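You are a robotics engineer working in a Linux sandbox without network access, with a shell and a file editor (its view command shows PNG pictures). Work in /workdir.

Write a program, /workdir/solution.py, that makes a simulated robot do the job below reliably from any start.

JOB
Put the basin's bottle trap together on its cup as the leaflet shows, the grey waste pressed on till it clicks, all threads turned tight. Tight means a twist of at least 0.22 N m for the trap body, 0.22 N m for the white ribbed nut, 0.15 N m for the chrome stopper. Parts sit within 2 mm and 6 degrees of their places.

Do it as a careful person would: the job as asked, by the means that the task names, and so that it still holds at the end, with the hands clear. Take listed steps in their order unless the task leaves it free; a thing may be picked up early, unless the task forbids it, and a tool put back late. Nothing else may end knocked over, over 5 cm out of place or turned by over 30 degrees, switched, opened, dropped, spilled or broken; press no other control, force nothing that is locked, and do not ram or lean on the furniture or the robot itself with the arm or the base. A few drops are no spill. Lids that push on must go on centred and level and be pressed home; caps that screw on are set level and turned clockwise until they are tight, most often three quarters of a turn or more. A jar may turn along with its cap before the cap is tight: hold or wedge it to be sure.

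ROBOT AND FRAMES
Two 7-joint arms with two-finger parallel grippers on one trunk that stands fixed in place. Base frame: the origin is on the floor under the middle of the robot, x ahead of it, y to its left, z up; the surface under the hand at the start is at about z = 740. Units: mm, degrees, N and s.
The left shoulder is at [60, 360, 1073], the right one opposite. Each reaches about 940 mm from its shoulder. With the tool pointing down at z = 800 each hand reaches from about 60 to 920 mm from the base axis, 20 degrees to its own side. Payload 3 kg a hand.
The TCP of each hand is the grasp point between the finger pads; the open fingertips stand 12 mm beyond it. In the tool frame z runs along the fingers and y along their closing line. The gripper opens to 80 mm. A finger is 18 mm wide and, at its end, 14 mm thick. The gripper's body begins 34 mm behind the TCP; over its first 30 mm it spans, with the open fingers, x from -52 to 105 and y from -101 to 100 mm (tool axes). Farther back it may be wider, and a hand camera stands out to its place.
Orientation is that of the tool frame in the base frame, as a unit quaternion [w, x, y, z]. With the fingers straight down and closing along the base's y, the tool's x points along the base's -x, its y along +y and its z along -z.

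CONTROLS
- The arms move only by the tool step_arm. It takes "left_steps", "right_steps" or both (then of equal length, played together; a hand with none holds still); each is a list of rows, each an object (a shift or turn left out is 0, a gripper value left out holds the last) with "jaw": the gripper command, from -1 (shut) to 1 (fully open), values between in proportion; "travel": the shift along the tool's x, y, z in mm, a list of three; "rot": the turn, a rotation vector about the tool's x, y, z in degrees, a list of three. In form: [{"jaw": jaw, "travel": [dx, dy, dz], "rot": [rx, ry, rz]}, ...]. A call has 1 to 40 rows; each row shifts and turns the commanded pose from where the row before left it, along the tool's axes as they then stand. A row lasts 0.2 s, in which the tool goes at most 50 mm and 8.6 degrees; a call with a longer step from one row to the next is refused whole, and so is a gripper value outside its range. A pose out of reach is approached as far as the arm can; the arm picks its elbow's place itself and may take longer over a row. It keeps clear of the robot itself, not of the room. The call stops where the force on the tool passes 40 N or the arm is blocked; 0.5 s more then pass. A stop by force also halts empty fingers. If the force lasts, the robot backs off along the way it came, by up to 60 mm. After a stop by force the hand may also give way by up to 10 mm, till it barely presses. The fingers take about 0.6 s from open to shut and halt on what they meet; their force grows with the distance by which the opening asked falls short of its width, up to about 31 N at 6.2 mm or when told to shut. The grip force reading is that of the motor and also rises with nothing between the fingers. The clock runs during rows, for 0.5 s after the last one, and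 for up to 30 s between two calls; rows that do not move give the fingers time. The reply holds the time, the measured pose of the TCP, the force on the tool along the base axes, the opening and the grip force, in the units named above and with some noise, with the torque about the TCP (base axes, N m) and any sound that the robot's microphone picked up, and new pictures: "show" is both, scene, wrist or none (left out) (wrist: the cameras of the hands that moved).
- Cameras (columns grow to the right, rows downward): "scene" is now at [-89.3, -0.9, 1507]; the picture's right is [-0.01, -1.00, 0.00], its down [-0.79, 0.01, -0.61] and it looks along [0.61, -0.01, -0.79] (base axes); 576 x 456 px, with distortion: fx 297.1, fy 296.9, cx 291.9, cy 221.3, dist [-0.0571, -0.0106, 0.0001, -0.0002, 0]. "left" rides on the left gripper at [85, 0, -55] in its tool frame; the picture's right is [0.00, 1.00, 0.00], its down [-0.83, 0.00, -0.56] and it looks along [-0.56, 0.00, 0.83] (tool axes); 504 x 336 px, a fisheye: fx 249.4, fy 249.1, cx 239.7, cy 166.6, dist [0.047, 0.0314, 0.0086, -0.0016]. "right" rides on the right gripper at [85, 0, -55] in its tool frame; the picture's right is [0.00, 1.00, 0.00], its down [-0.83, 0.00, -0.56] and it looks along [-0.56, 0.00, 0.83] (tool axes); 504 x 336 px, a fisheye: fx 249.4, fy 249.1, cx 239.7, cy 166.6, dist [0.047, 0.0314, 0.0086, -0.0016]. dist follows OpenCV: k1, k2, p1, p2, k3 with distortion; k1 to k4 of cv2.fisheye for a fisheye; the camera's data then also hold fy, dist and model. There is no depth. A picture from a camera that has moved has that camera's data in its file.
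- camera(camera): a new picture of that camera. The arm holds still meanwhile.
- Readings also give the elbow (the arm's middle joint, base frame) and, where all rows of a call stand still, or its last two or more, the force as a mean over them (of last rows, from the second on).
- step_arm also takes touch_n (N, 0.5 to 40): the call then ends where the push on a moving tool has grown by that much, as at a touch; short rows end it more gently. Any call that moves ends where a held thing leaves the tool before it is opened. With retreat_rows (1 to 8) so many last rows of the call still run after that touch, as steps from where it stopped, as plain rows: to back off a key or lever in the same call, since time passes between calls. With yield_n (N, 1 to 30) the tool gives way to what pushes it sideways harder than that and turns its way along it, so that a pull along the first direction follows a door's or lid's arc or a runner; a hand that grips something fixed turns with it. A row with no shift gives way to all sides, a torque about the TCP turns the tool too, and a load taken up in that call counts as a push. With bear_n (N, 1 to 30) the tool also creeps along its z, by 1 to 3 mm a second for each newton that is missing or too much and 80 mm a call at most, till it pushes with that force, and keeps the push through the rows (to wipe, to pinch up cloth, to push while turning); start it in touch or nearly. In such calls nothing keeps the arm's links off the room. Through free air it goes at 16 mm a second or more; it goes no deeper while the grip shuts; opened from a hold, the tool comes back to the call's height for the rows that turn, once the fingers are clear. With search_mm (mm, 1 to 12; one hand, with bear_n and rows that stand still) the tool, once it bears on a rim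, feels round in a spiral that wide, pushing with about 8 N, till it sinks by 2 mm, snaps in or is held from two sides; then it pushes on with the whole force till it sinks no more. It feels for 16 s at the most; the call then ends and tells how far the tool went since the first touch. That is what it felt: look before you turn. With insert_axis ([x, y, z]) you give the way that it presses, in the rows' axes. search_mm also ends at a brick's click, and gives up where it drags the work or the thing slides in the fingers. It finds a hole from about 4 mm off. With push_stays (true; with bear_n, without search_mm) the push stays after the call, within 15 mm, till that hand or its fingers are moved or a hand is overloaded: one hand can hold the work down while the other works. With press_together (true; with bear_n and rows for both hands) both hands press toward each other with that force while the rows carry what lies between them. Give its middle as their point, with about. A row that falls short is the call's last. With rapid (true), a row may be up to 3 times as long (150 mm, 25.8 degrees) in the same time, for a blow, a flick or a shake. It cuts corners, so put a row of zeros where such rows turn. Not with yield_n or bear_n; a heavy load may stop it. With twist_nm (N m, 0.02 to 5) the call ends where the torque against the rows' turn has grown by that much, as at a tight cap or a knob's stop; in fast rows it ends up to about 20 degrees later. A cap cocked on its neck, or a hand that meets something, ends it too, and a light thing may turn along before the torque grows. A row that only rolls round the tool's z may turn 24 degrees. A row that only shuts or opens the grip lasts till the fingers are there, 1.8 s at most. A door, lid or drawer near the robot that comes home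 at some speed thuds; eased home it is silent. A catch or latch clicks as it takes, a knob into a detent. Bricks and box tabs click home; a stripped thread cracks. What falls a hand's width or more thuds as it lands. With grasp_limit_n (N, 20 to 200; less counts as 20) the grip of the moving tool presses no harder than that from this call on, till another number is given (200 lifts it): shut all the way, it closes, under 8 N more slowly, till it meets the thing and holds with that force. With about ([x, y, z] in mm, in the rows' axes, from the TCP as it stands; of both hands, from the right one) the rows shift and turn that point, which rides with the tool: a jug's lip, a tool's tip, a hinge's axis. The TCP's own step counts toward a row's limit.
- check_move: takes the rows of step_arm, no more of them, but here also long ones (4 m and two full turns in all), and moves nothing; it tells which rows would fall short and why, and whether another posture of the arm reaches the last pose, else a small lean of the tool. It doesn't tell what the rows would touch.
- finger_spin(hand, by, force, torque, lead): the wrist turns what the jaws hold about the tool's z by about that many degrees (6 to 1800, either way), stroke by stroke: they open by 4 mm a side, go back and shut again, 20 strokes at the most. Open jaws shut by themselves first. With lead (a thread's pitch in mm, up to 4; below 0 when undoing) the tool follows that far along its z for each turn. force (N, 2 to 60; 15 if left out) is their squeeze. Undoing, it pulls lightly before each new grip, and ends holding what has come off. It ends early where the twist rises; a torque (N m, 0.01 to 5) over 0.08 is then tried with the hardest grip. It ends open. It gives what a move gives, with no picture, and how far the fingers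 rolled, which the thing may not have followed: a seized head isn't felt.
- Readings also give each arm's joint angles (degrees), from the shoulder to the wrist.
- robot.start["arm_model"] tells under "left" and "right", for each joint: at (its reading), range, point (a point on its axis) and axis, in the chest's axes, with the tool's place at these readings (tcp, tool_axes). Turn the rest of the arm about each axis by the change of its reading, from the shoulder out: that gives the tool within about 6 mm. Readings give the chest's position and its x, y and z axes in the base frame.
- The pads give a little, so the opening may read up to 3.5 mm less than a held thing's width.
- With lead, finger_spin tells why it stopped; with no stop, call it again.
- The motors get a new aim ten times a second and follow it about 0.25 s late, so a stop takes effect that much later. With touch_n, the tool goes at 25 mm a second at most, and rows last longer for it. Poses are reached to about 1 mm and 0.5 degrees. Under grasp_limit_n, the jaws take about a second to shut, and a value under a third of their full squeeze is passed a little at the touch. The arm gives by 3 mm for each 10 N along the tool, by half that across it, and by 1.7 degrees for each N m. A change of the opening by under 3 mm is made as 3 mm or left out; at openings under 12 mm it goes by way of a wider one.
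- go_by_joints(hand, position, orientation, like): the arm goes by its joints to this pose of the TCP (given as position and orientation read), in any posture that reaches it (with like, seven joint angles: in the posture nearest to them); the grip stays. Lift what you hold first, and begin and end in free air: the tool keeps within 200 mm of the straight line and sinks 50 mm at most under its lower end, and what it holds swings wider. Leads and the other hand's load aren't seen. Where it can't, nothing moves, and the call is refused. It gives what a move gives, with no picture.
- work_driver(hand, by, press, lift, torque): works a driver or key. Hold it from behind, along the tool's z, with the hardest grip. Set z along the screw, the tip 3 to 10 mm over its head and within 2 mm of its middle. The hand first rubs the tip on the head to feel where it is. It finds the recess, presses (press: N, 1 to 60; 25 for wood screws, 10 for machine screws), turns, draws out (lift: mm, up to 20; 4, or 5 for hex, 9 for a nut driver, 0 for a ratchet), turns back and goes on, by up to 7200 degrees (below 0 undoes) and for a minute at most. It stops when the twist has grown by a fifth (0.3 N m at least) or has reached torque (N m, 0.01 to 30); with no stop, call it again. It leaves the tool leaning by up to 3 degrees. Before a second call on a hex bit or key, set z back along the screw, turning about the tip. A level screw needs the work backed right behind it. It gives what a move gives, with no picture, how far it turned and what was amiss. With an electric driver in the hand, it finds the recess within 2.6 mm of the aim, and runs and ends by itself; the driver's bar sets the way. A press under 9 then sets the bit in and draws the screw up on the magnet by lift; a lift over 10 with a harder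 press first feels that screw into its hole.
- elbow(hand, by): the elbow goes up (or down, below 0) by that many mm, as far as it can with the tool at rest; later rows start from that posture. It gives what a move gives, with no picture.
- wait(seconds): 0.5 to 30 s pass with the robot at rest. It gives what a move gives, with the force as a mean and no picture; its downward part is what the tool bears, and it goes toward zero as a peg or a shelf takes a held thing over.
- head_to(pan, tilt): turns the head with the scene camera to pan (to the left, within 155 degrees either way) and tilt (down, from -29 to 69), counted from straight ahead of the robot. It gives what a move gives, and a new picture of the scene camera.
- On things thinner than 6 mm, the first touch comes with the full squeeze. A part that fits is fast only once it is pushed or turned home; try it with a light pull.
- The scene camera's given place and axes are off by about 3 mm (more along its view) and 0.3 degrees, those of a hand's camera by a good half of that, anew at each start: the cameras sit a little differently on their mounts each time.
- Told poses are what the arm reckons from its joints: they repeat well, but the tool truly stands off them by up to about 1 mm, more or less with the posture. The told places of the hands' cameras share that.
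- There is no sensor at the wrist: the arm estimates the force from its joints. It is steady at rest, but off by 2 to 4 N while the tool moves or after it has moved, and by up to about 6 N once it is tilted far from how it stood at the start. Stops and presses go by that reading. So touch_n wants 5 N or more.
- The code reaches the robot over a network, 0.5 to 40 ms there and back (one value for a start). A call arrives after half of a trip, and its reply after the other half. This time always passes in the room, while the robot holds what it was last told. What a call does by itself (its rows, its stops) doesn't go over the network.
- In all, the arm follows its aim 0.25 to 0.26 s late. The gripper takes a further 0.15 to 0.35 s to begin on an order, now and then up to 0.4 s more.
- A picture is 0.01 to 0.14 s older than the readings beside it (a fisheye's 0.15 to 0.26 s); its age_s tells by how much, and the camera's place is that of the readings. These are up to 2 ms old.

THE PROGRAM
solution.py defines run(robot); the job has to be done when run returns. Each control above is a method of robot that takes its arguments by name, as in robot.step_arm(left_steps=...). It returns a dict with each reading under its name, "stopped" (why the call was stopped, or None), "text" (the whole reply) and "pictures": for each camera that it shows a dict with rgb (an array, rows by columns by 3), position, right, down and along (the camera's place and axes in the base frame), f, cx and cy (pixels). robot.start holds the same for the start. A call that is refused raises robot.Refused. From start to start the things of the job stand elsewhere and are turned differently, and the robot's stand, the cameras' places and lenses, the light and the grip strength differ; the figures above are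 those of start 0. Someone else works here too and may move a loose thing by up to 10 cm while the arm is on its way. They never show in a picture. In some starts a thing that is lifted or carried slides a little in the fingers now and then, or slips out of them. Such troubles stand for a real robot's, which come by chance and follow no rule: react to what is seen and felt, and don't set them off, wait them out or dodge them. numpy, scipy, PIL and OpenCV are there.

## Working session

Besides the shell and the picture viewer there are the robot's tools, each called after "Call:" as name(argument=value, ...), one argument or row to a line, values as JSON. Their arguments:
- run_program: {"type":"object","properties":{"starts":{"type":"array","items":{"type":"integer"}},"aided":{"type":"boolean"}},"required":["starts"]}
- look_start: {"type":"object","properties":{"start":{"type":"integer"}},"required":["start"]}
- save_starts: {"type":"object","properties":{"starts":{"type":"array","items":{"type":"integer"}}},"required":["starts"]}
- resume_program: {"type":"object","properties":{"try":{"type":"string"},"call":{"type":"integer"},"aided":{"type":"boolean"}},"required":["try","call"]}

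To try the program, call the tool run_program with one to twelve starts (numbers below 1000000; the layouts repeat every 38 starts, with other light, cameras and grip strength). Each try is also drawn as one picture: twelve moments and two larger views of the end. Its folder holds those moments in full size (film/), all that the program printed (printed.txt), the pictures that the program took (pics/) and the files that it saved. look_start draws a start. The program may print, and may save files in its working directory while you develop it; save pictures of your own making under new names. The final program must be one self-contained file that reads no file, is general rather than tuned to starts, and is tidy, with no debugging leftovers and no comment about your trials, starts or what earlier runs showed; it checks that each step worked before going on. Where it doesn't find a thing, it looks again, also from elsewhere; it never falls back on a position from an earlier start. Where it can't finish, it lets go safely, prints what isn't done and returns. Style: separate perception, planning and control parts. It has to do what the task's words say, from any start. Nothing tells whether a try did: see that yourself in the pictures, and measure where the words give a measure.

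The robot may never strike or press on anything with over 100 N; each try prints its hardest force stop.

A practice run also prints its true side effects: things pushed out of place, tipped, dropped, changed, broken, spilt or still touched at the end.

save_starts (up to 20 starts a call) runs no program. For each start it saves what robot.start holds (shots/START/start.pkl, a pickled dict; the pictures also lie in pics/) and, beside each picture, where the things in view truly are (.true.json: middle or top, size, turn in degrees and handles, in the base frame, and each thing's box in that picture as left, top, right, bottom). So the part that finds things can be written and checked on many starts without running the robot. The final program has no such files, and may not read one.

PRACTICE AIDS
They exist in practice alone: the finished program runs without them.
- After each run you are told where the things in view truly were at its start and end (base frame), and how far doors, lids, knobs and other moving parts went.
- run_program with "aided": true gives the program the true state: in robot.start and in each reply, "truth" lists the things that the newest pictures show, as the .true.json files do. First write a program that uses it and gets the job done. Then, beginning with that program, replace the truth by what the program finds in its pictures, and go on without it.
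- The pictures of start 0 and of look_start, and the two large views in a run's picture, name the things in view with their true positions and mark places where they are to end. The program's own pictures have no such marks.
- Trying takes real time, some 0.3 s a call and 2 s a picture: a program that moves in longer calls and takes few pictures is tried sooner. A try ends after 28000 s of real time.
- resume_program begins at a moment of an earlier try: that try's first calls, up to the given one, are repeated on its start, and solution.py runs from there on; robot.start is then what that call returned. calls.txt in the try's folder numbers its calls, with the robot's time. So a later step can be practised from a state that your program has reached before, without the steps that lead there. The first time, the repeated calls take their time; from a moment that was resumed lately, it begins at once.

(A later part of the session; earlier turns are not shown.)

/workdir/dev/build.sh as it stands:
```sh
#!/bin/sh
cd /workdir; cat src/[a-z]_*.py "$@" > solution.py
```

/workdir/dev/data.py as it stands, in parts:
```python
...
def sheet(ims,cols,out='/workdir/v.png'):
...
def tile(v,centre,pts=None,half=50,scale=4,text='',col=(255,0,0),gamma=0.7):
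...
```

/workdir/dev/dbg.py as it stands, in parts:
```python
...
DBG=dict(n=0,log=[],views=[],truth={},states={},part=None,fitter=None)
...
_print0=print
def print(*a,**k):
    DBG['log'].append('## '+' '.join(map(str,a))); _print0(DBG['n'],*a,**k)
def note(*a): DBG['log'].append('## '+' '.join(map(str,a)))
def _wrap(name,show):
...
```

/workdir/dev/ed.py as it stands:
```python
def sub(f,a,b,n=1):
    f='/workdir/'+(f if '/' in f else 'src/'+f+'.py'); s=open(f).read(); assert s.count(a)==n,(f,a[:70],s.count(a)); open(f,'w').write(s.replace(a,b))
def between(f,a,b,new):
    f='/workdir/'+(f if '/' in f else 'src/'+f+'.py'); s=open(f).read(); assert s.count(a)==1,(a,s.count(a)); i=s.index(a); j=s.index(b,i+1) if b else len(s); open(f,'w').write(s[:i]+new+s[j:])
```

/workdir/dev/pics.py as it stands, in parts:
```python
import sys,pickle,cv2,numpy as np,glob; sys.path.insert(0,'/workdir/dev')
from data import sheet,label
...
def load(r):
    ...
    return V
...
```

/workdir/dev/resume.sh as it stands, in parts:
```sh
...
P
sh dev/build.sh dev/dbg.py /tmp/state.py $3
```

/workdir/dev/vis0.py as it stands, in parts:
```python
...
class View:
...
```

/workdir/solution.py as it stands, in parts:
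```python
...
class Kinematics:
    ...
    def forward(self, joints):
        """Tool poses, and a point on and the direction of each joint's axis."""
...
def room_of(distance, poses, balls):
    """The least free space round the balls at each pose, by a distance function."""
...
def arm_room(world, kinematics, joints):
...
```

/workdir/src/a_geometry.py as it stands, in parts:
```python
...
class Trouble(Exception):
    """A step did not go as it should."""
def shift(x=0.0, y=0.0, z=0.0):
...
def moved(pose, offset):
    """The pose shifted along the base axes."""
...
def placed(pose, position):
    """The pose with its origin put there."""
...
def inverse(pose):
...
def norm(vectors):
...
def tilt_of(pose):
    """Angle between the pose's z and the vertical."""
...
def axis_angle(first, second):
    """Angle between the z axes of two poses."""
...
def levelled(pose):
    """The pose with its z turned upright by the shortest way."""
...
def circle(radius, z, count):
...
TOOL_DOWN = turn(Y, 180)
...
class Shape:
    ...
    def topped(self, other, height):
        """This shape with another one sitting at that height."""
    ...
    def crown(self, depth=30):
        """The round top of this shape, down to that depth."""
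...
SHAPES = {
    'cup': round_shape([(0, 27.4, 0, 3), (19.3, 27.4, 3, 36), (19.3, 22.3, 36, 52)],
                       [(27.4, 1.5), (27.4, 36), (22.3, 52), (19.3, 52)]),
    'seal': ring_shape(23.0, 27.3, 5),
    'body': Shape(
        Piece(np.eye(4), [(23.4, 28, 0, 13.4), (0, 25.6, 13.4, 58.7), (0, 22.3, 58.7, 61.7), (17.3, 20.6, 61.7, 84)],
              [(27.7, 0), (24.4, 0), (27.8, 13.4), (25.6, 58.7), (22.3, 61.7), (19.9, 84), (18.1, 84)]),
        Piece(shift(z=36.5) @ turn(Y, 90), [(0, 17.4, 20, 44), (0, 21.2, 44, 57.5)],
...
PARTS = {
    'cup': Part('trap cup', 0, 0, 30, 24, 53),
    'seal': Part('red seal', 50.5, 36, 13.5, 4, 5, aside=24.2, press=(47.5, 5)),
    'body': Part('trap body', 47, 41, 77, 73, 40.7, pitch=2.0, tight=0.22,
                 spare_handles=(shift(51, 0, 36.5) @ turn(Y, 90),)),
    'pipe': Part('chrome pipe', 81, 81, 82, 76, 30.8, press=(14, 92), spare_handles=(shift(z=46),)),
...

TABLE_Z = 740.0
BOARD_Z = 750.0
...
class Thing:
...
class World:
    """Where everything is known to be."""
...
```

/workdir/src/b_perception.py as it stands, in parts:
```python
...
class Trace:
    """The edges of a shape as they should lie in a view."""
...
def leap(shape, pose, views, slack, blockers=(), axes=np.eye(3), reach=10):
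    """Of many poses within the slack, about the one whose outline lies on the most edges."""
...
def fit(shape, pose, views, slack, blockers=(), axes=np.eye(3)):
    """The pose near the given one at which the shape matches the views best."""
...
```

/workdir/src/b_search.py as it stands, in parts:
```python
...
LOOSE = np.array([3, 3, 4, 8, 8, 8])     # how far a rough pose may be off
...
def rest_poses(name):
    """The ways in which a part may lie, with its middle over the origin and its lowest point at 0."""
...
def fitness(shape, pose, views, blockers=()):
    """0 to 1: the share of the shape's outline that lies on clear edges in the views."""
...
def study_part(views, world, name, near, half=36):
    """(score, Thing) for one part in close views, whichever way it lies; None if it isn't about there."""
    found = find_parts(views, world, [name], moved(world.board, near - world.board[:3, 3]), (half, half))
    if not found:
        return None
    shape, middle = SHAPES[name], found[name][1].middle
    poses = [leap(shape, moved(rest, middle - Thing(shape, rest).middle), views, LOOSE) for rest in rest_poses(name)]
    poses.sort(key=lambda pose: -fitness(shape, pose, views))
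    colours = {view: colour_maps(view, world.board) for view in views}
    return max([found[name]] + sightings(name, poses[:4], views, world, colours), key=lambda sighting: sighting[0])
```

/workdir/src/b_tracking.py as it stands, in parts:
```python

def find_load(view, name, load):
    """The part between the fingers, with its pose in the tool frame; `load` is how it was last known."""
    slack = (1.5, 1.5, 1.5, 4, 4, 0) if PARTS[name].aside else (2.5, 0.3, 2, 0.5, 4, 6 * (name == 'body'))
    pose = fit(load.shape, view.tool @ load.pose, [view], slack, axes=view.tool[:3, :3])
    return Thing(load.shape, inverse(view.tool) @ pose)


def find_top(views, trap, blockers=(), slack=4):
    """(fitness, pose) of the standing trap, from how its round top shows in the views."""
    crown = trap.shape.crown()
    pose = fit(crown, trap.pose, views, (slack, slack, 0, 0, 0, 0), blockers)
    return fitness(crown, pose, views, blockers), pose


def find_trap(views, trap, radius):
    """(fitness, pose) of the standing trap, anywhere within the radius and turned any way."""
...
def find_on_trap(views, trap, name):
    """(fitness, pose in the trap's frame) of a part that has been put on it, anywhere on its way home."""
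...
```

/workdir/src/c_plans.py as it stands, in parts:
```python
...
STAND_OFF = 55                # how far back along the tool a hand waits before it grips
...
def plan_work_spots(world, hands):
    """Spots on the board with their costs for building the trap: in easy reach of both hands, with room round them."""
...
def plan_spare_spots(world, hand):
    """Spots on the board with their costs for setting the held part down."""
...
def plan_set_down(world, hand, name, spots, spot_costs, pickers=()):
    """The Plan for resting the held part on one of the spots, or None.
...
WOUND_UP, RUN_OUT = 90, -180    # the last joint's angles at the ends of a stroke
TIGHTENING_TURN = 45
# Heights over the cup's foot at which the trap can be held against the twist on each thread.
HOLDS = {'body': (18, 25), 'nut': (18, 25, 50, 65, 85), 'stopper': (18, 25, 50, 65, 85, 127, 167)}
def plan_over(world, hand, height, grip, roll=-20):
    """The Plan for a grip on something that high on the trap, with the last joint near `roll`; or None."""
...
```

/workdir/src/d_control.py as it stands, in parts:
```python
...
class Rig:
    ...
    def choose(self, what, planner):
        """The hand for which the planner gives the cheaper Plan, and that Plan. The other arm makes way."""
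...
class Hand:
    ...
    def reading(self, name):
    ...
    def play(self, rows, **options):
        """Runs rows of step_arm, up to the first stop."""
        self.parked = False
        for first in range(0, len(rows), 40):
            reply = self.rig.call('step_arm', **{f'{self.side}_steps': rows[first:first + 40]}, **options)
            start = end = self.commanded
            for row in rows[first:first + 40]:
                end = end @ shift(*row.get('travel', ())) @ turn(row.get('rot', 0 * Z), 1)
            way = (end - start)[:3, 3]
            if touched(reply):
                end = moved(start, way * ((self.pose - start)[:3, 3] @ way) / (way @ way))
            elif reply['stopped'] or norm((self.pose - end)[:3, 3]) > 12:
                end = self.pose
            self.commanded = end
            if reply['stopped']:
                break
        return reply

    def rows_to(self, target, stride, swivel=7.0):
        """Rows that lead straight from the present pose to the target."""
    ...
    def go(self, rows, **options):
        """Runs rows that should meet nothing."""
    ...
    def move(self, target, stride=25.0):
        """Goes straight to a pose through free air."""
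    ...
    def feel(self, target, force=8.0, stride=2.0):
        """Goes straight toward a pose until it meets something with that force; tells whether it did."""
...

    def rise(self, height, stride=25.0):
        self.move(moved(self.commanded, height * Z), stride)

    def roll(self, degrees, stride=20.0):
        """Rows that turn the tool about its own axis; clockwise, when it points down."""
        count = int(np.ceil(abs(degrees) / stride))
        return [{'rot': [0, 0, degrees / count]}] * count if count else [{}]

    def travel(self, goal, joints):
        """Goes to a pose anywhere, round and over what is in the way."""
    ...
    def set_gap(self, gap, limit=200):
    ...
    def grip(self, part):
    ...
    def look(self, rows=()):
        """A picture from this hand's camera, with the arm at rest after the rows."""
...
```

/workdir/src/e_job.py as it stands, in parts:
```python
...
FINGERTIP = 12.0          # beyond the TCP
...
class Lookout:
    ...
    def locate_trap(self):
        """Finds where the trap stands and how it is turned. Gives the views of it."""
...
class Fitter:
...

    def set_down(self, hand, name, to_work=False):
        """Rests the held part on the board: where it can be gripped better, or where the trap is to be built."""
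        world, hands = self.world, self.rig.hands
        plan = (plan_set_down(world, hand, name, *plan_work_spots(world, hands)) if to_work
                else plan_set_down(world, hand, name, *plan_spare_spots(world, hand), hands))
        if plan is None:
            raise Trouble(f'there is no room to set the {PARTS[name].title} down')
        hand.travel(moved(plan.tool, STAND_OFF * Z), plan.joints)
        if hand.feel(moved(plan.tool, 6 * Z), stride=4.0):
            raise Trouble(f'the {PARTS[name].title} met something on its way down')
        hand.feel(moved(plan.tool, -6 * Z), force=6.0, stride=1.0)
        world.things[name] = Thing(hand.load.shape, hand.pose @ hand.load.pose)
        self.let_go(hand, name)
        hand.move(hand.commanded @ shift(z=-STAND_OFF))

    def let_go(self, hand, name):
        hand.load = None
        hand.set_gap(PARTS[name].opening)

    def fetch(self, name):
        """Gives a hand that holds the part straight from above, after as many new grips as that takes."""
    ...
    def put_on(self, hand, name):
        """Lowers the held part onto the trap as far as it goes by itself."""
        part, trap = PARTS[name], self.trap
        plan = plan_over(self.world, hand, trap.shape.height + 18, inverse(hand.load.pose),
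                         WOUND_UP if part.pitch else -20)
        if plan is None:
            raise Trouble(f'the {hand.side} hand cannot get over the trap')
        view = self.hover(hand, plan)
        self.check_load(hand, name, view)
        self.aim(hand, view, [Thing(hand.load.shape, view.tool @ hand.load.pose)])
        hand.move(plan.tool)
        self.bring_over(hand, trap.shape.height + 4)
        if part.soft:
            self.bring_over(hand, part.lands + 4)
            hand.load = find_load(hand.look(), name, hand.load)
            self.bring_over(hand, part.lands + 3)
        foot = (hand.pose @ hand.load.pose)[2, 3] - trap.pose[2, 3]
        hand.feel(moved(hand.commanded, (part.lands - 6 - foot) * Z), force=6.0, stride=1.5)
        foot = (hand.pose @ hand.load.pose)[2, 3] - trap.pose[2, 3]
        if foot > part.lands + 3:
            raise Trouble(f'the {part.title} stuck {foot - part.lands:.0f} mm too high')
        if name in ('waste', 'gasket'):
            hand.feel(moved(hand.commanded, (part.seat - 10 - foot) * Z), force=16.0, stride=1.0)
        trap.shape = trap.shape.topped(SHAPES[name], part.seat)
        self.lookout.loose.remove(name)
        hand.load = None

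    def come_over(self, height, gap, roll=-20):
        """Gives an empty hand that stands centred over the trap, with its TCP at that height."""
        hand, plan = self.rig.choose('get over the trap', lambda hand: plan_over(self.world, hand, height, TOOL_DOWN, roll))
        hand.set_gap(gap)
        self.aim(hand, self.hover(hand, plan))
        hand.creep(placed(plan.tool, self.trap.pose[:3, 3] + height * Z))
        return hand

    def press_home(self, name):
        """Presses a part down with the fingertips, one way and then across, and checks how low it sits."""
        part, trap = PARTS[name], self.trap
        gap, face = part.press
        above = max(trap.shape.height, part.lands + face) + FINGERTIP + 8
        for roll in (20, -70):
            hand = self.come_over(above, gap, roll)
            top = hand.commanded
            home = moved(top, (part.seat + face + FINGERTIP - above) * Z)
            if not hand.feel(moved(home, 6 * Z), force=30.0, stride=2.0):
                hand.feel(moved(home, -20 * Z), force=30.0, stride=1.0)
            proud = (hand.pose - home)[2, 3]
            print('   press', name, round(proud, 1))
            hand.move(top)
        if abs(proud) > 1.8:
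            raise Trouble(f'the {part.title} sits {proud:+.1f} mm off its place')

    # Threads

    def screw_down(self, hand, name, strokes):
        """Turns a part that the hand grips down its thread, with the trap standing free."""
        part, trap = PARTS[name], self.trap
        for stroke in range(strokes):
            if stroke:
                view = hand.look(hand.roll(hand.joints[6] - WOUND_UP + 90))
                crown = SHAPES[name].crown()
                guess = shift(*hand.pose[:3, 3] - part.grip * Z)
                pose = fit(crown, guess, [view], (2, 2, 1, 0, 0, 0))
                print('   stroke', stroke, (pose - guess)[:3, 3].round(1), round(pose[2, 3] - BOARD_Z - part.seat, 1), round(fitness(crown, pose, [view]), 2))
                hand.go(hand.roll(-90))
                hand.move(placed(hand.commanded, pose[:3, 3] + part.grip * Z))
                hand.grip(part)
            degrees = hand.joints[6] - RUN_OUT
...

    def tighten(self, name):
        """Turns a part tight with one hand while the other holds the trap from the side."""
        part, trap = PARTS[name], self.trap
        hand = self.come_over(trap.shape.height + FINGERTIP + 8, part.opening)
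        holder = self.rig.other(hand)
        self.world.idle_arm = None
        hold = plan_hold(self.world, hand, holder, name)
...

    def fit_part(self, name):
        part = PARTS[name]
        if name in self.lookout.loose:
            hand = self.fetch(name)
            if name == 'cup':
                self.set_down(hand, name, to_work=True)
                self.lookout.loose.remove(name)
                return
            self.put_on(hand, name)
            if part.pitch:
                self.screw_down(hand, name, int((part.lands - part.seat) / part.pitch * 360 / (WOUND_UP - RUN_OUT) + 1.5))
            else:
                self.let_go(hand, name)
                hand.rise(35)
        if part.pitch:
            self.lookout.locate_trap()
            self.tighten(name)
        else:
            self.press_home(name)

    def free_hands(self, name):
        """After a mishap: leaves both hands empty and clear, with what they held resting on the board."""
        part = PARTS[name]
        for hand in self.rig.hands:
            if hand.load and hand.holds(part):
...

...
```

```bash
cd /workdir; cat > dev/lg.py <<'E'
import sys,re,glob
for a in sys.argv[1:]:
    r,rs=a.split(':'); d=sorted(glob.glob(f'/workdir/runs/{r}' if '_' in r else f'/workdir/runs/*_start{r}'))[-1]; n=0; print('--',d[14:])
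    R=[[int(x) for x in (q.split('-')*2)[:2]] for q in rs.split(',')]
    for l in open(d+'/log.txt'):
        if not l.startswith('##'):
            n=int(l.split()[0]); w=l.split(' ',4); l=f"{w[0]} {'>'.join(w[3].split('>')[-2:])} {w[4]}"
        if any(lo<=n<=hi for lo,hi in R): print(l.rstrip().replace('the force on the tool changed by as much','touch')[:200])
E
python dev/lg.py 9:55-73,122-135,147-183,195-216 18:33-35,54-65
```

```text
-- 040_start9
55 put_on>feel l [572.7 13.3 814.4] F[-0.7 0.7 3.4] Tz0.03 g5.0/20 q-23
56 let_go>set_gap l [572.6 13.5 814.4] F[-0.1 1.2 -1.3] Tz-0.01 g16.0/0 q-23
57 rise>move l [572.5 13.7 846.3] F[0.6 0.9 -3.2] Tz0.09 g16.0/0 q-23
58 come_over>set_gap l [572.5 13.7 846.5] F[0.4 0.8 -3.0] Tz0.08 g47.0/0 q-23
59 hover>travel l [594.5 -10.8 876.2] F[0.7 0.7 -3.0] Tz-0.13 g47.0/0 q20
60 travel>move l [594.5 -10.9 826.7] F[1.5 0.1 -1.0] Tz0.1 g47.0/0 q20
61 hover>look l [594.1 -11.2 826.5] F[2.0 0.0 -1.0] Tz0.05 g47.0/0 q20 |seal [551, 2] z[800, 806] t1 y-34 |cup [551, 0] z[750, 802] t0 y138
## find_top 0.46 at[553.9   0.9] d[2.7 0.7]
62 come_over>creep l [553.8 0.5 825.9] F[1.2 0.0 -0.7] Tz0.02 g47.0/0 q21
63 press_home>feel l [554.4 0.2 817.0] F[-1.0 1.5 10.3] Tz0.02 g47.0/0 q21
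64 press_home>feel l [556.2 -2.0 816.5] F[1.1 1.2 1.9] Tz0.18 g47.0/0 q20 STOP the force on the tool passed its limit a
##    press seal 12.9
65 press_home>move l [553.1 0.5 824.7] F[0.2 0.6 -2.3] Tz0.01 g47.0/0 q22
66 travel>move l [552.6 0.7 873.4] F[0.3 1.1 -2.9] Tz-0.05 g47.0/0 q22
67 hover>travel l [542.3 -42.3 876.3] F[0.9 0.5 -2.1] Tz0.15 g47.0/0 q-64
68 travel>move l [542.0 -42.0 826.6] F[0.8 0.3 -2.6] Tz-0.05 g47.0/0 q-64
69 hover>look l [542.0 -41.9 826.6] F[0.7 0.2 -2.4] Tz-0.04 g47.0/0 q-64 |seal [552, -1] z[797, 806] t3 y-35 |cup [552, -1] z[750, 802] t0 y137
## find_top 0.46 at[552.7  -2.2] d[-1.2 -3. ]
70 come_over>creep l [552.8 -1.8 826.2] F[1.0 -1.0 -1.1] Tz0.0 g47.0/0 q-68
71 press_home>feel l [553.0 -2.5 816.3] F[-2.1 2.3 11.7] Tz0.14 g47.7/2 q-68
72 press_home>feel l [555.0 -4.2 802.6] F[-5.5 4.6 36.6] Tz0.26 g47.7/2 q-67
##    press seal -1.0
73 press_home>move l [550.3 -0.5 807.0] F[0.4 -0.5 -1.6] Tz-0.06 g47.0/0 q-67
## While fitting the red seal: the left hand fell 19 mm short.
122 hover>look l [575.6 37.7 899.2] F[1.4 1.8 -2.1] Tz0.06 g39.9/38 q89 |body [583, 51] z[821, 906] t0 y60 |cup [553, -2] z[750, 802] t0 y138
## find_load d[0.4 0.  0.1] at[ 0.4  0.1 78.1] lean 1.8 fit 0.58
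## find_top 0.72 at[553.3  -1.6] d[ 0.6 -0.6]
123 put_on>move l [551.8 -0.9 898.3] F[0.9 1.4 -1.8] Tz-0.02 g39.9/38 q94
124 bring_over>creep l [552.6 -2.9 884.4] F[0.6 -0.1 -2.2] Tz-0.05 g39.9/38 q95
125 put_on>feel l [552.8 -3.4 875.3] F[0.2 -0.6 -2.9] Tz0.09 g39.9/38 q95 STOP touch
126 screw_down l [552.1 -2.9 873.7] F[2.1 -0.9 -1.7] Tz-0.04 g39.9/38 q-157
127 let_go>set_gap l [552.2 -3.0 873.6] F[2.1 -0.5 -2.8] Tz0.1 g56.9/0 q-157
128 screw_down>look l [552.0 -3.4 873.4] F[1.7 -0.3 -2.2] Tz0.04 g56.9/0 q-13 |body [542, 8] z[795, 879] t0 y145 |cup [554, 0] z[750, 802] t0 y131
##    stroke 1 [ 3.6  1.5 -1.8] 3.6 0.47
129 screw_down l [552.3 -2.9 873.6] F[0.1 0.9 -2.4] Tz-0.1 g56.9/0 q70
130 screw_down>move l [555.5 -1.9 871.6] F[1.0 1.7 -1.7] Tz0.15 g56.9/0 q69
131 grip>set_gap l [555.8 -1.9 871.6] F[1.4 1.2 -1.3] Tz0.04 g40.3/38 q69
132 screw_down l [556.2 -2.3 870.5] F[0.8 -1.2 -1.3] Tz0.0 g40.3/38 q-159
133 let_go>set_gap l [556.1 -1.1 870.2] F[-0.1 0.6 -2.5] Tz0.1 g56.5/0 q-159
134 screw_down>look l [556.0 -1.4 870.1] F[1.8 0.3 0.1] Tz0.22 g56.5/0 q-14 |body [555, -14] z[794, 878] t0 y-104 |cup [559, 1] z[750, 802] t0 y120
##    stroke 2 [ 3.8  0.8 -0.1] 2.0 0.49
135 screw_down l [555.7 -1.4 870.1] F[0.7 1.0 -3.7] Tz0.12 g56.5/0 q69
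147 screw_down l [565.7 -1.4 867.3] F[0.6 0.7 -2.3] Tz0.02 g56.3/0 q69
148 screw_down>move l [571.0 -1.4 867.5] F[0.9 0.1 -0.7] Tz-0.08 g56.3/0 q68
149 grip>set_gap l [570.4 -1.2 866.8] F[0.1 0.5 -0.5] Tz-0.13 g40.3/38 q68
150 screw_down l [570.9 -2.0 866.1] F[-0.8 -0.5 1.1] Tz0.04 g40.3/37 q-158
151 let_go>set_gap l [571.1 -0.9 865.0] F[-0.8 0.3 -0.7] Tz0.13 g56.5/0 q-158
152 rise>move l [570.5 -0.8 919.9] F[1.3 1.0 -1.5] Tz-0.01 g56.5/0 q-161
153 look_at>travel l [601.5 -18.1 993.5] F[2.0 1.0 -2.2] Tz0.08 g56.5/0 q-173
154 travel>move l [601.6 -17.7 943.8] F[1.2 0.3 -0.8] Tz0.12 g56.5/0 q-173
155 look_at>look l [601.6 -17.8 943.8] F[1.5 0.5 -1.0] Tz0.17 g56.5/0 q-173 |body [565, -14] z[791, 875] t0 y-129 |cup [574, -2] z[750, 802] t0 y-53
156 look_at>travel l [588.5 29.8 943.6] F[-0.1 0.0 -3.0] Tz0.02 g56.5/0 q-105
157 look_at>look l [588.5 29.8 943.6] F[0.0 -0.3 -3.0] Tz0.01 g56.5/0 q-105 |body [565, -14] z[791, 875] t0 y-129 |cup [574, -2] z[750, 802] t0 y-53
## find_trap 0.64 at[573.9  -1.8] d[ 2.8 -0.9] yaw -132
158 hover>travel l [598.1 -38.4 945.4] F[-0.7 0.6 -1.4] Tz-0.12 g56.5/0 q-20
159 travel>move l [598.2 -38.3 895.1] F[0.8 -0.5 -1.3] Tz0.13 g56.5/0 q-20
160 hover>look l [598.0 -38.4 895.1] F[1.2 -0.5 -1.5] Tz0.12 g56.5/0 q-20 |body [565, -14] z[791, 875] t0 y-129 |cup [574, -2] z[750, 802] t0 y-53
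## find_top 0.39 at[574.9  -2.4] d[ 1.  -0.7]
161 come_over>creep l [575.0 -2.7 895.3] F[1.3 1.2 -2.9] Tz0.13 g56.5/0 q-22
162 tighten l [574.3 -2.2 895.1] F[1.3 1.2 -2.0] Tz-0.06 g56.5/0 q-15
163 tighten>feel l [574.4 -2.2 867.7] F[0.1 0.2 -1.6] Tz0.12 g56.5/0 q-15
164 grip>set_gap l [574.5 -2.1 867.8] F[0.2 0.1 -1.5] Tz0.19 g40.9/38 q-15
165 tighten>travel r [501.4 -269.3 1093.1] F[1.1 0.4 0.6] Tz0.22 g80.0/0 q17
166 tighten>travel r [616.2 -127.5 1010.1] F[-0.3 -0.5 1.1] Tz0.25 g80.0/0 q44
167 travel>move r [615.6 -127.8 830.0] F[0.9 0.8 0.4] Tz0.36 g80.0/0 q32
168 rise>move l [575.1 -2.5 913.6] F[0.3 1.3 -2.7] Tz0.0 g40.9/38 q-15
169 tighten>move r [591.2 -52.2 819.6] F[0.3 0.9 0.6] Tz0.39 g80.0/0 q31
170 tighten>feel r [575.6 -5.6 813.6] F[0.0 0.3 1.3] Tz0.36 g80.0/0 q30
171 tighten>set_gap r [575.5 -5.4 813.9] F[-0.4 -0.1 0.7] Tz0.38 g52.5/38 q30
172 tighten>twist l [574.7 -2.7 913.1] F[2.0 1.8 -2.0] Tz0.09 g40.9/38 q-15
173 tighten>twist l [574.7 -2.4 912.9] F[1.5 -0.3 -3.3] Tz0.17 g40.9/38 q-18
174 tighten>twist l [574.8 -2.5 912.9] F[0.1 -0.1 -3.9] Tz0.52 g40.9/38 q-20
175 tighten>twist l [575.0 -2.5 912.9] F[0.6 0.6 -3.9] Tz0.6 g40.9/38 q-23
176 tighten>twist l [574.9 -2.5 912.9] F[1.3 0.6 -4.4] Tz0.73 g40.9/38 q-25
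##    twists [0.   0.15 0.4  0.5  0.72]
177 tighten>set_gap r [576.1 -5.2 813.7] F[0.5 1.4 0.2] Tz0.39 g79.6/0 q30
178 tighten>move r [615.7 -128.2 830.2] F[0.7 1.4 -0.2] Tz0.49 g79.6/0 q32
179 rise>move l [574.5 -2.7 876.8] F[0.3 0.2 -1.7] Tz0.2 g40.9/38 q-26
180 tighten>feel l [575.1 -2.8 867.9] F[0.9 1.2 -0.4] Tz0.07 g40.9/38 q-26 STOP touch
181 let_go>set_gap l [575.0 -2.8 867.8] F[0.9 1.2 -1.0] Tz0.08 g56.9/0 q-26
182 rise>move l [574.4 -2.5 922.3] F[0.8 0.7 -3.2] Tz0.01 g56.9/0 q-27
183 travel>move r [616.2 -129.2 880.2] F[0.3 1.0 0.2] Tz0.41 g79.6/0 q35
195 grip>set_gap l [726.2 -22.9 822.2] F[0.7 -0.7 -1.6] Tz0.12 g31.1/38 q-85
196 pick>look l [725.8 -22.5 876.9] F[0.5 0.8 -1.7] Tz-0.07 g31.1/38 q-85 |pipe [726, -23] z[795, 887] t0 y-146 |cup [575, -2] z[750, 802] t0 y-56
## find_load d[-0.6 -0.2 -0.9] at[-0.4 -0.2 81.6] lean 1.4 fit 0.72
197 hover>travel l [707.9 -30.7 907.5] F[-0.6 1.2 -0.6] Tz-0.18 g0.0/29 q-74 STOP the held thing left the tool; the comman
## While fitting the chrome pipe: the left hand was stopped: stopped (left hand): the held thing left the tool; the commanded pose is now the measured one.
198 free_hands>set_gap l [708.3 -30.2 905.1] F[1.9 1.4 -1.3] Tz-0.01 g10.1/0 q-74
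199 free_hands>feel l [708.6 -29.9 945.3] F[0.3 -0.7 -0.8] Tz-0.18 g10.1/0 q-74
## BEGIN pipe cpu 36
200 look_at>travel l [707.6 3.3 909.5] F[0.8 0.8 -1.1] Tz-0.01 g10.1/0 q-71
201 look_at>look l [708.1 3.2 908.6] F[0.8 1.2 -1.6] Tz-0.1 g10.1/0 q-71 |pipe [766, -30] z[734, 778] t90 y-93 |cup [575, -2] z[750, 802] t0 y-56
202 look_at>travel l [673.7 -30.7 909.0] F[-0.4 1.3 -1.2] Tz-0.06 g10.1/0 q41
203 look_at>look l [673.8 -30.7 908.9] F[-0.4 1.4 -1.2] Tz-0.06 g10.1/0 q41 |pipe [766, -30] z[734, 778] t90 y-93 |cup [575, -2] z[750, 802] t0 y-56
## study_part 0.25 at[755.6 -29.2 755.7] tilt 90
204 pick>set_gap l [673.8 -30.6 908.9] F[-0.3 1.3 -1.1] Tz-0.06 g47.0/0 q41
205 pick>travel l [755.6 -24.7 816.1] F[1.3 -0.2 -1.8] Tz-0.03 g47.0/0 q24
206 pick>look l [755.6 -24.6 816.5] F[1.3 -0.2 -1.6] Tz0.02 g47.0/0 q24 |pipe [766, -30] z[734, 778] t90 y-93 |cup [575, -2] z[750, 802] t0 y-56
207 pick>move l [755.6 -26.2 796.6] F[1.0 0.9 -1.8] Tz0.11 g47.0/0 q24
208 pick>feel l [755.7 -28.5 762.1] F[0.1 -0.1 -1.4] Tz0.2 g47.0/0 q24
209 grip>set_gap l [755.6 -28.4 761.8] F[0.8 -0.3 -1.4] Tz0.19 g30.9/38 q24
210 pick>look l [755.1 -27.9 816.7] F[1.6 -0.4 -2.9] Tz0.06 g30.7/38 q24 |pipe [766, -29] z[789, 833] t90 y-93 |cup [575, -2] z[750, 802] t0 y-56
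## find_load d[ 0.3  0.2 -0.7] at[46.3  0.2  5.4] lean 88.1 fit 0.25
211 set_down>travel l [626.6 196.9 874.3] F[1.4 0.6 -1.7] Tz-0.07 g27.5/38 q-161
212 travel>move l [626.7 196.3 825.2] F[1.3 -0.3 -1.4] Tz0.18 g27.5/38 q-160
213 set_down>feel l [627.8 196.9 783.9] F[0.5 -0.4 -0.9] Tz0.2 g27.3/38 q-161 STOP touch
## While fitting the chrome pipe: the chrome pipe met something on its way down.
214 rise>move l [626.8 196.5 905.9] F[0.6 1.4 -4.0] Tz-0.04 g27.3/38 q-161
215 set_down>travel l [635.6 137.1 824.6] F[1.6 1.6 -1.7] Tz0.13 g27.3/38 q-171
216 set_down>feel l [635.7 137.2 783.7] F[1.6 -0.4 -1.6] Tz0.1 g27.3/38 q-170 STOP touch
## While fitting the chrome pipe: the chrome pipe met something on its way down.
## Trouble the chrome pipe could not be fitted
-- 040_start18
33 set_down>travel l [696.4 66.0 833.2] F[-1.6 -0.2 0.0] Tz-0.08 g52.8/31 q-85
34 set_down>feel l [696.7 65.9 783.1] F[-0.4 -0.9 -0.2] Tz-0.05 g52.8/30 q-84
35 set_down>feel l [696.9 65.9 780.3] F[-0.2 -0.4 -0.5] Tz-0.08 g52.8/31 q-84 STOP touch
54 bring_over>creep l [715.6 84.9 825.8] F[0.4 -0.1 0.5] Tz-0.06 g5.0/19 q-24
55 put_on>feel l [715.3 84.5 815.7] F[0.8 -0.7 1.9] Tz0.08 g5.0/19 q-24
56 let_go>set_gap l [715.1 84.5 814.2] F[-0.2 -1.3 0.4] Tz0.02 g16.1/0 q-24
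57 rise>move l [714.8 84.3 850.1] F[-1.7 -0.9 -1.3] Tz-0.02 g16.1/0 q-24
58 come_over>set_gap l [714.8 84.3 850.0] F[-1.8 -0.9 -1.2] Tz-0.02 g48.0/0 q-24
59 hover>travel l [742.2 67.2 877.3] F[-0.3 -0.1 -0.3] Tz-0.09 g48.0/0 q23
60 travel>move l [742.5 67.0 828.0] F[1.3 -1.8 -1.0] Tz-0.03 g48.0/0 q23
61 hover>look l [742.3 67.0 827.8] F[1.2 -1.8 -1.0] Tz-0.01 g48.0/0 q23 |seal [697, 68] z[782, 814] t21 y-28 |cup [697, 67] z[750, 802] t0 y-155
## find_top 0.42 at[697.4  67.4] d[0.6 0.2]
62 come_over>creep l [698.1 66.8 828.0] F[-0.1 -4.0 -0.3] Tz-0.02 g48.0/0 q25
63 press_home>feel l [698.2 65.1 817.0] F[-2.4 -2.7 9.7] Tz-0.11 g48.3/1 q24
64 press_home>feel l [700.6 64.7 802.8] F[-5.6 0.0 28.1] Tz-0.06 g48.3/1 q25
##    press seal -2.4
65 press_home>move l [694.7 69.4 809.9] F[-0.4 0.0 -2.8] Tz-0.11 g48.0/0 q24
## While fitting the red seal: the left hand fell 18 mm short.
```

```bash
cd /workdir; ls -la --time-style=full-iso runs/040_start9 runs/040_start18 | cut -c30-100 | head -30; cat > dev/off.py <<'E'
import sys,os,time; sys.path.insert(0,'/workdir/dev'); os.chdir('/workdir')
import glob
exec(''.join(open(f).read() for f in sorted(glob.glob('src/[a-z]_*.py'))))
from data import sheet,label,tile
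import pics
np.set_printoptions(suppress=True,linewidth=200,precision=2)
def views(r):
    out={}
    for d in pics.load(r):
        v=View(d['pic'],d['tool'],d['mount'],d['gap']); v.d=d; v.n=d['n']; out[v.n]=v
    return out
def stack(upto,incl=True):
    s=SHAPES['cup']; N=list(PARTS)
    for n in N[1:N.index(upto)+incl]: s=s.topped(SHAPES[n],PARTS[n].seat)
    return s
def world_of(v):
    W=World(); d=v.d; W.board,W.leaflet,W.wall=d['board'],d['leaflet'],d['wall']; W.things={n:Thing(SHAPES[n],p) for n,p in d['things'].items()}
    if d['part'] not in(None,'cup') and 'cup' in W.things: W.things['cup'].shape=stack(d['part'],False)
    return W
def over(v,shape,pose,text='',half=80,scale=3,blockers=(),centre=None):
    return tile(v,Thing(shape,pose).middle if centre is None else centre,Trace(shape,pose,v,blockers).pixels,half,scale,f'{v.n} {text}')
E
cat > /tmp/t.py <<'E'
exec(open('/workdir/dev/off.py').read())
V=views('9'); ims=[]
p=V[206].d['things']['pipe']
for n in (201,203,206): ims.append(over(V[n],SHAPES['pipe'],p))
v=V[128]; c=SHAPES['body'].crown(); g=shift(*v.tool[:3,3]-77*Z); p=fit(c,g,[v],(2,2,1,0,0,0)); ims.append(over(v,c,p))
s=stack('body'); p=V[160].d['things']['cup']; ims.append(over(V[160],s,p)); ims.append(over(V[157],s,p))
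sheet(ims,3)
E
python /tmp/t.py
```

```text
4096 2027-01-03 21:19:29.116882677 +0000 .
4096 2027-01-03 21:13:55.284870475 +0000 ..
2058 1970-01-01 00:00:00.000000000 +0000 calls.txt
4096 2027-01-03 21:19:29.076882675 +0000 film
7164 1970-01-01 00:00:00.000000000 +0000 film.png
2345 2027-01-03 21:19:09.413372045 +0000 log.txt
4096 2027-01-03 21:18:39.888880877 +0000 pics
 393 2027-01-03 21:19:09.417110765 +0000 printed.txt
1999 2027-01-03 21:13:55.288000749 +0000 solution.py
0305 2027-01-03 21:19:09.417110765 +0000 states.pkl
1195 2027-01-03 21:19:09.413684145 +0000 views.pkl



 4096 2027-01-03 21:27:18.116899818 +0000 .
 4096 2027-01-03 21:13:55.284870475 +0000 ..
 4560 1970-01-01 00:00:00.000000000 +0000 calls.txt
 4096 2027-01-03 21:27:17.996899814 +0000 film
45974 1970-01-01 00:00:00.000000000 +0000 film.png
26030 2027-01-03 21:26:12.072220083 +0000 log.txt
 4096 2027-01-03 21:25:24.871800026 +0000 pics
  758 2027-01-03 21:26:12.098500981 +0000 printed.txt
91999 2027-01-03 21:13:53.908870425 +0000 solution.py
13454 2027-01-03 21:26:12.098500981 +0000 states.pkl
51316 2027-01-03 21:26:12.096897405 +0000 views.pkl
```

View /workdir/v.png

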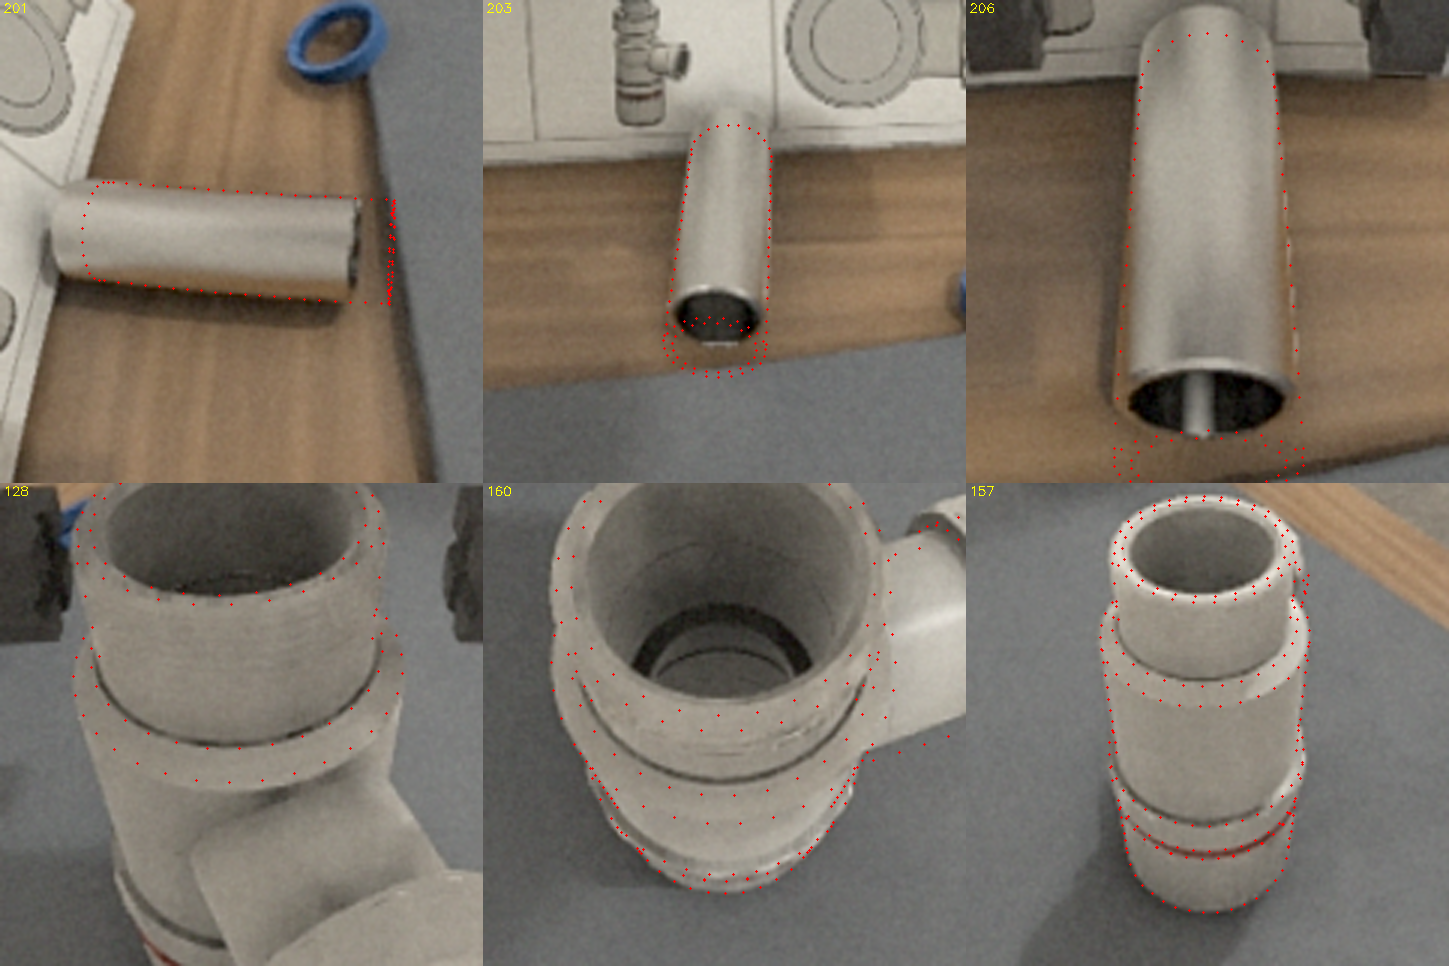

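```bash
cd /workdir; PYTHONPATH=dev python - <<'E'
from ed import *
sub('a_geometry',"(17.3, 20.6, 61.7, 84)","(16.2, 20.6, 61.7, 84)")
sub('a_geometry',"(22.3, 61.7), (19.9, 84), (18.1, 84)","(20.8, 61.7), (19.9, 84), (16.2, 84)")
sub('b_search','''    poses = [leap(shape, moved(rest, middle - Thing(shape, rest).middle), views, LOOSE) for rest in rest_poses(name)]
    poses.sort(key=lambda pose: -fitness(shape, pose, views))
''','''    poses = [moved(rest, middle - Thing(shape, rest).middle) for rest in rest_poses(name)]
    poses += [moved(found[name][1].pose, offset) for offset in circle(10, 0, 8)]
    poses = sorted((leap(shape, pose, views, LOOSE) for pose in poses), key=lambda pose: -fitness(shape, pose, views))
''')
between('b_tracking','def find_load','def find_top','''def find_load(view, name, load):
    """The part between the fingers, with its pose in the tool frame; `load` is how it was last known.

    One view tells turns and depth only roughly, so small changes in them are not believed.
    """
    def fitted(slack):
        return inverse(view.tool) @ fit(load.shape, view.tool @ load.pose, [view], slack, axes=view.tool[:3, :3])

    loose = fitted((3, 1.5, 3, 5, 5, 0) if PARTS[name].aside else (4, 0.3, 4, 0.5, 6, 4 * (name == 'body')))
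    if axis_angle(loose, load.pose) > 4 or abs(loose - load.pose)[2, 3] > 2.5:
        return Thing(load.shape, loose)
    return Thing(load.shape, fitted((2, bool(PARTS[name].aside), 0, 0, 0, 4 * (name == 'body'))))


''')
sub('d_control',"elif reply['stopped'] or norm((self.pose - end)[:3, 3]) > 12:","elif reply['stopped'] or norm((self.pose - end)[:3, 3]) > 10 + norm(self.reading('ft_force')):")
sub('d_control',"    def rise(self",'''    def press(self, depth, force):
        """Goes down, by at most that depth and what the arm gives, until it pushes with that force."""
        depth += 0.7 * force
        stride = max(depth / 39.9, 1.0)
        return self.feel(moved(self.commanded, -depth * Z), force - 2 * stride, stride)

    def rise(self''')
f='e_job'
between(f,"    def set_down","    def let_go",'''    def set_down(self, hand, name, to_work=False):
        """Rests the held part on the board: where it can be gripped better, or where the trap is to be built."""
        world, hands, title = self.world, self.rig.hands, PARTS[name].title
        plan = (plan_set_down(world, hand, name, *plan_work_spots(world, hands)) if to_work
                else plan_set_down(world, hand, name, *plan_spare_spots(world, hand), hands))
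        if plan is None:
            raise Trouble(f'there is no room to set the {title} down')
        hand.travel(moved(plan.tool, STAND_OFF * Z), plan.joints)
        hand.rise(20 - STAND_OFF, 12.0)
        hand.press(20, 9.0)
        world.things[name] = Thing(hand.load.shape, hand.pose @ hand.load.pose)
        self.let_go(hand, name)
        hand.move(hand.commanded @ shift(z=-STAND_OFF))

''')
between(f,"        foot = (hand.pose @ hand.load.pose)[2, 3] - trap.pose[2, 3]\n        hand.feel(moved(hand.commanded, (part.lands","    def come_over",'''        hand.press(self.height_of_load(hand) - part.lands, 9.0)
        if (proud := self.height_of_load(hand) - part.lands) > 3:
            raise Trouble(f'the {part.title} stuck {proud:.0f} mm too high')
        print('   landed', name, round(proud, 1))
        if name in ('waste', 'gasket'):
            hand.press(part.lands - part.seat + 3, 18.0)
        self.lookout.loose.remove(name)
        hand.load = None

    def height_of_load(self, hand):
        return (hand.pose @ hand.load.pose - self.trap.pose)[2, 3]

''')
between(f,"    def come_over","    def tighten",'''    def come_over(self, height, gap, roll=-20):
        """Gives an empty hand that stands centred over the trap, with its TCP at that height."""
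        hand, plan = self.rig.choose('get over the trap', lambda hand: plan_over(self.world, hand, height, TOOL_DOWN, roll))
        hand.set_gap(gap)
        hand.travel(plan.tool, plan.joints)
        return hand

    def press_home(self, name, roll):
        """Presses a part down with the fingertips."""
        part = PARTS[name]
        gap, face = part.press
        above = max(self.trap.shape.height, part.lands + face + 6) + 4
        hand = self.come_over(above + FINGERTIP, gap, roll)
        top = hand.commanded
        hand.press(above - part.seat - face, 32.0)
        print('   press', name, round(hand.pose[2, 3] - BOARD_Z - FINGERTIP - face - part.seat, 1))
        hand.move(top)

    def inspect(self, name, below):
        """Looks at the trap from two sides. Gives how far the newest part stands above its seat, at its highest."""
        views = self.lookout.locate_trap()
        score, pose = find_on_trap(views, Thing(below, self.trap.pose), name)
        print('   inspect', name, round(score, 2), (pose[:3, 3] - PARTS[name].seat * Z).round(1), tilt_of(pose).round(1))
        return pose[2, 3] - PARTS[name].seat

    # Threads

    def screw_down(self, hand, name, strokes):
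        """Turns a part that the hand grips down its thread, with the trap standing free."""
        part, trap = PARTS[name], self.trap
        for stroke in range(strokes):
            if stroke:
                view = hand.look(hand.roll(90 - STROKE))
                shape = SHAPES[name].crown(SHAPES[name].height)
                guess = shift(*hand.pose[:3, 3] - part.grip * Z)
                pose = fit(shape, guess, [view], (2, 2, 1, 0, 0, 0))
                print('   stroke', stroke, (pose - guess)[:3, 3].round(1), round(pose[2, 3] - BOARD_Z - part.seat, 1), round(fitness(shape, pose, [view]), 2))
                upright = levelled(hand.commanded @ TOOL_DOWN) @ TOOL_DOWN
                hand.go(hand.rows_to(placed(upright, pose[:3, 3] + part.grip * Z), 10.0) + hand.roll(-90))
                hand.grip(part)
            lead = part.pitch * STROKE / 360
            hand.go([{'travel': [0, 0, 2 + lead]}, *hand.roll(STROKE), {'travel': [0, 0, -2]}])
            self.let_go(hand, name)
        trap.pose = placed(trap.pose, [*hand.pose[:2, 3], BOARD_Z])
        hand.rise(STAND_OFF)

''')
between(f,"    def fit_part","    def free_hands",'''    def fit_part(self, name):
        part, below = PARTS[name], built(name, False)
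        if name in self.lookout.loose:
            hand = self.fetch(name)
            if name == 'cup':
                self.set_down(hand, name, to_work=True)
                self.lookout.loose.remove(name)
                return
            self.put_on(hand, name)
            self.trap.shape = built(name)
            if part.pitch:
                self.screw_down(hand, name, int((part.lands - part.seat) / part.pitch * 360 / STROKE + 1.5))
            else:
                self.let_go(hand, name)
                hand.rise(35)
                self.press_home(name, 20)
        for roll in (-70, 20, -25):
            if self.inspect(name, below) < 1.3 or part.pitch:
                break
            self.press_home(name, roll)
        if part.pitch:
            self.tighten(name)

''')
sub('a_geometry',"TABLE_Z = 740.0",'''
def built(name, with_it=True):
    """The shape of the trap when it is built up to this part."""
    shape = SHAPES['cup']
    for other in list(PARTS)[1:list(PARTS).index(name) + with_it]:
        shape = shape.topped(SHAPES[other], PARTS[other].seat)
    return shape


TABLE_Z = 740.0''')
sub('a_geometry','press=(47.5, 5)','press=(47, 5)')
sub('c_plans',"TIGHTENING_TURN = 45\n","STROKE = WOUND_UP - RUN_OUT\nTIGHTENING_TURN = 45\n")
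sub('d_control',"stride=20.0","stride=23.0")
sub('dev/dbg.py',"DBG['log'].append('## '+' '.join(map(str,a))); _print0(DBG['n'],*a,**k)","DBG['log'].append('## '+' '.join(map(str,a)))\n    if not str(a[0]).startswith('   '): _print0(DBG['n'],*a,**k)")
E
sed -n '/def plan_route/,$p' src/c_planning.py | head -5; cat runs/040_start9/calls.txt | awk '{d=$2-p; p=$2; s[$4]+=d; n[$4]++} END{for(k in s) print k,n[k],s[k]}'
```

```text
def plan_route(world, hand, goal, goal_joints):
    """How to get to a pose: (where to rise to, pose and posture to swing to), or None.

    The last bit, from the end of the swing to the goal, is a straight line.
    """
head_to 1 1.1
step_arm 167 267.3
go_by_joints 48 137.7
```

```bash
cd /workdir; PYTHONPATH=dev python - <<'E'
from ed import *
between('c_planning',"    wanted = min(25.0,","    heights = ","    end_room = room_of(world.distance, ends, balls) - 2\n")
between('c_planning',"        if (room_of(world.distance, kinematics.forward(swing)[0]","            return tools[0][up]",'''        path = kinematics.forward(swing)[0]
        from_ends = norm(path[:, None, :3, 3] - ends[:, :3, 3])
        wanted = np.clip((end_room + from_ends / 6).min(1), 8, 25)
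        if ((room_of(world.distance, path, balls) > wanted).all()
                and arm_room(world, kinematics, swing).min() > 15
                and room_of(world.distance, kinematics.forward(legs)[0], balls).min() > min(end_room.min() - 4, 6)):
''')
E
sh dev/build.sh dev/dbg.py; python -c "exec(open('solution.py').read())"; (for i in 1 2 3; do sleep 100; top -b -n1 | head -14; done > /tmp/top.txt 2>&1 &)
```

```text
(no output)
```

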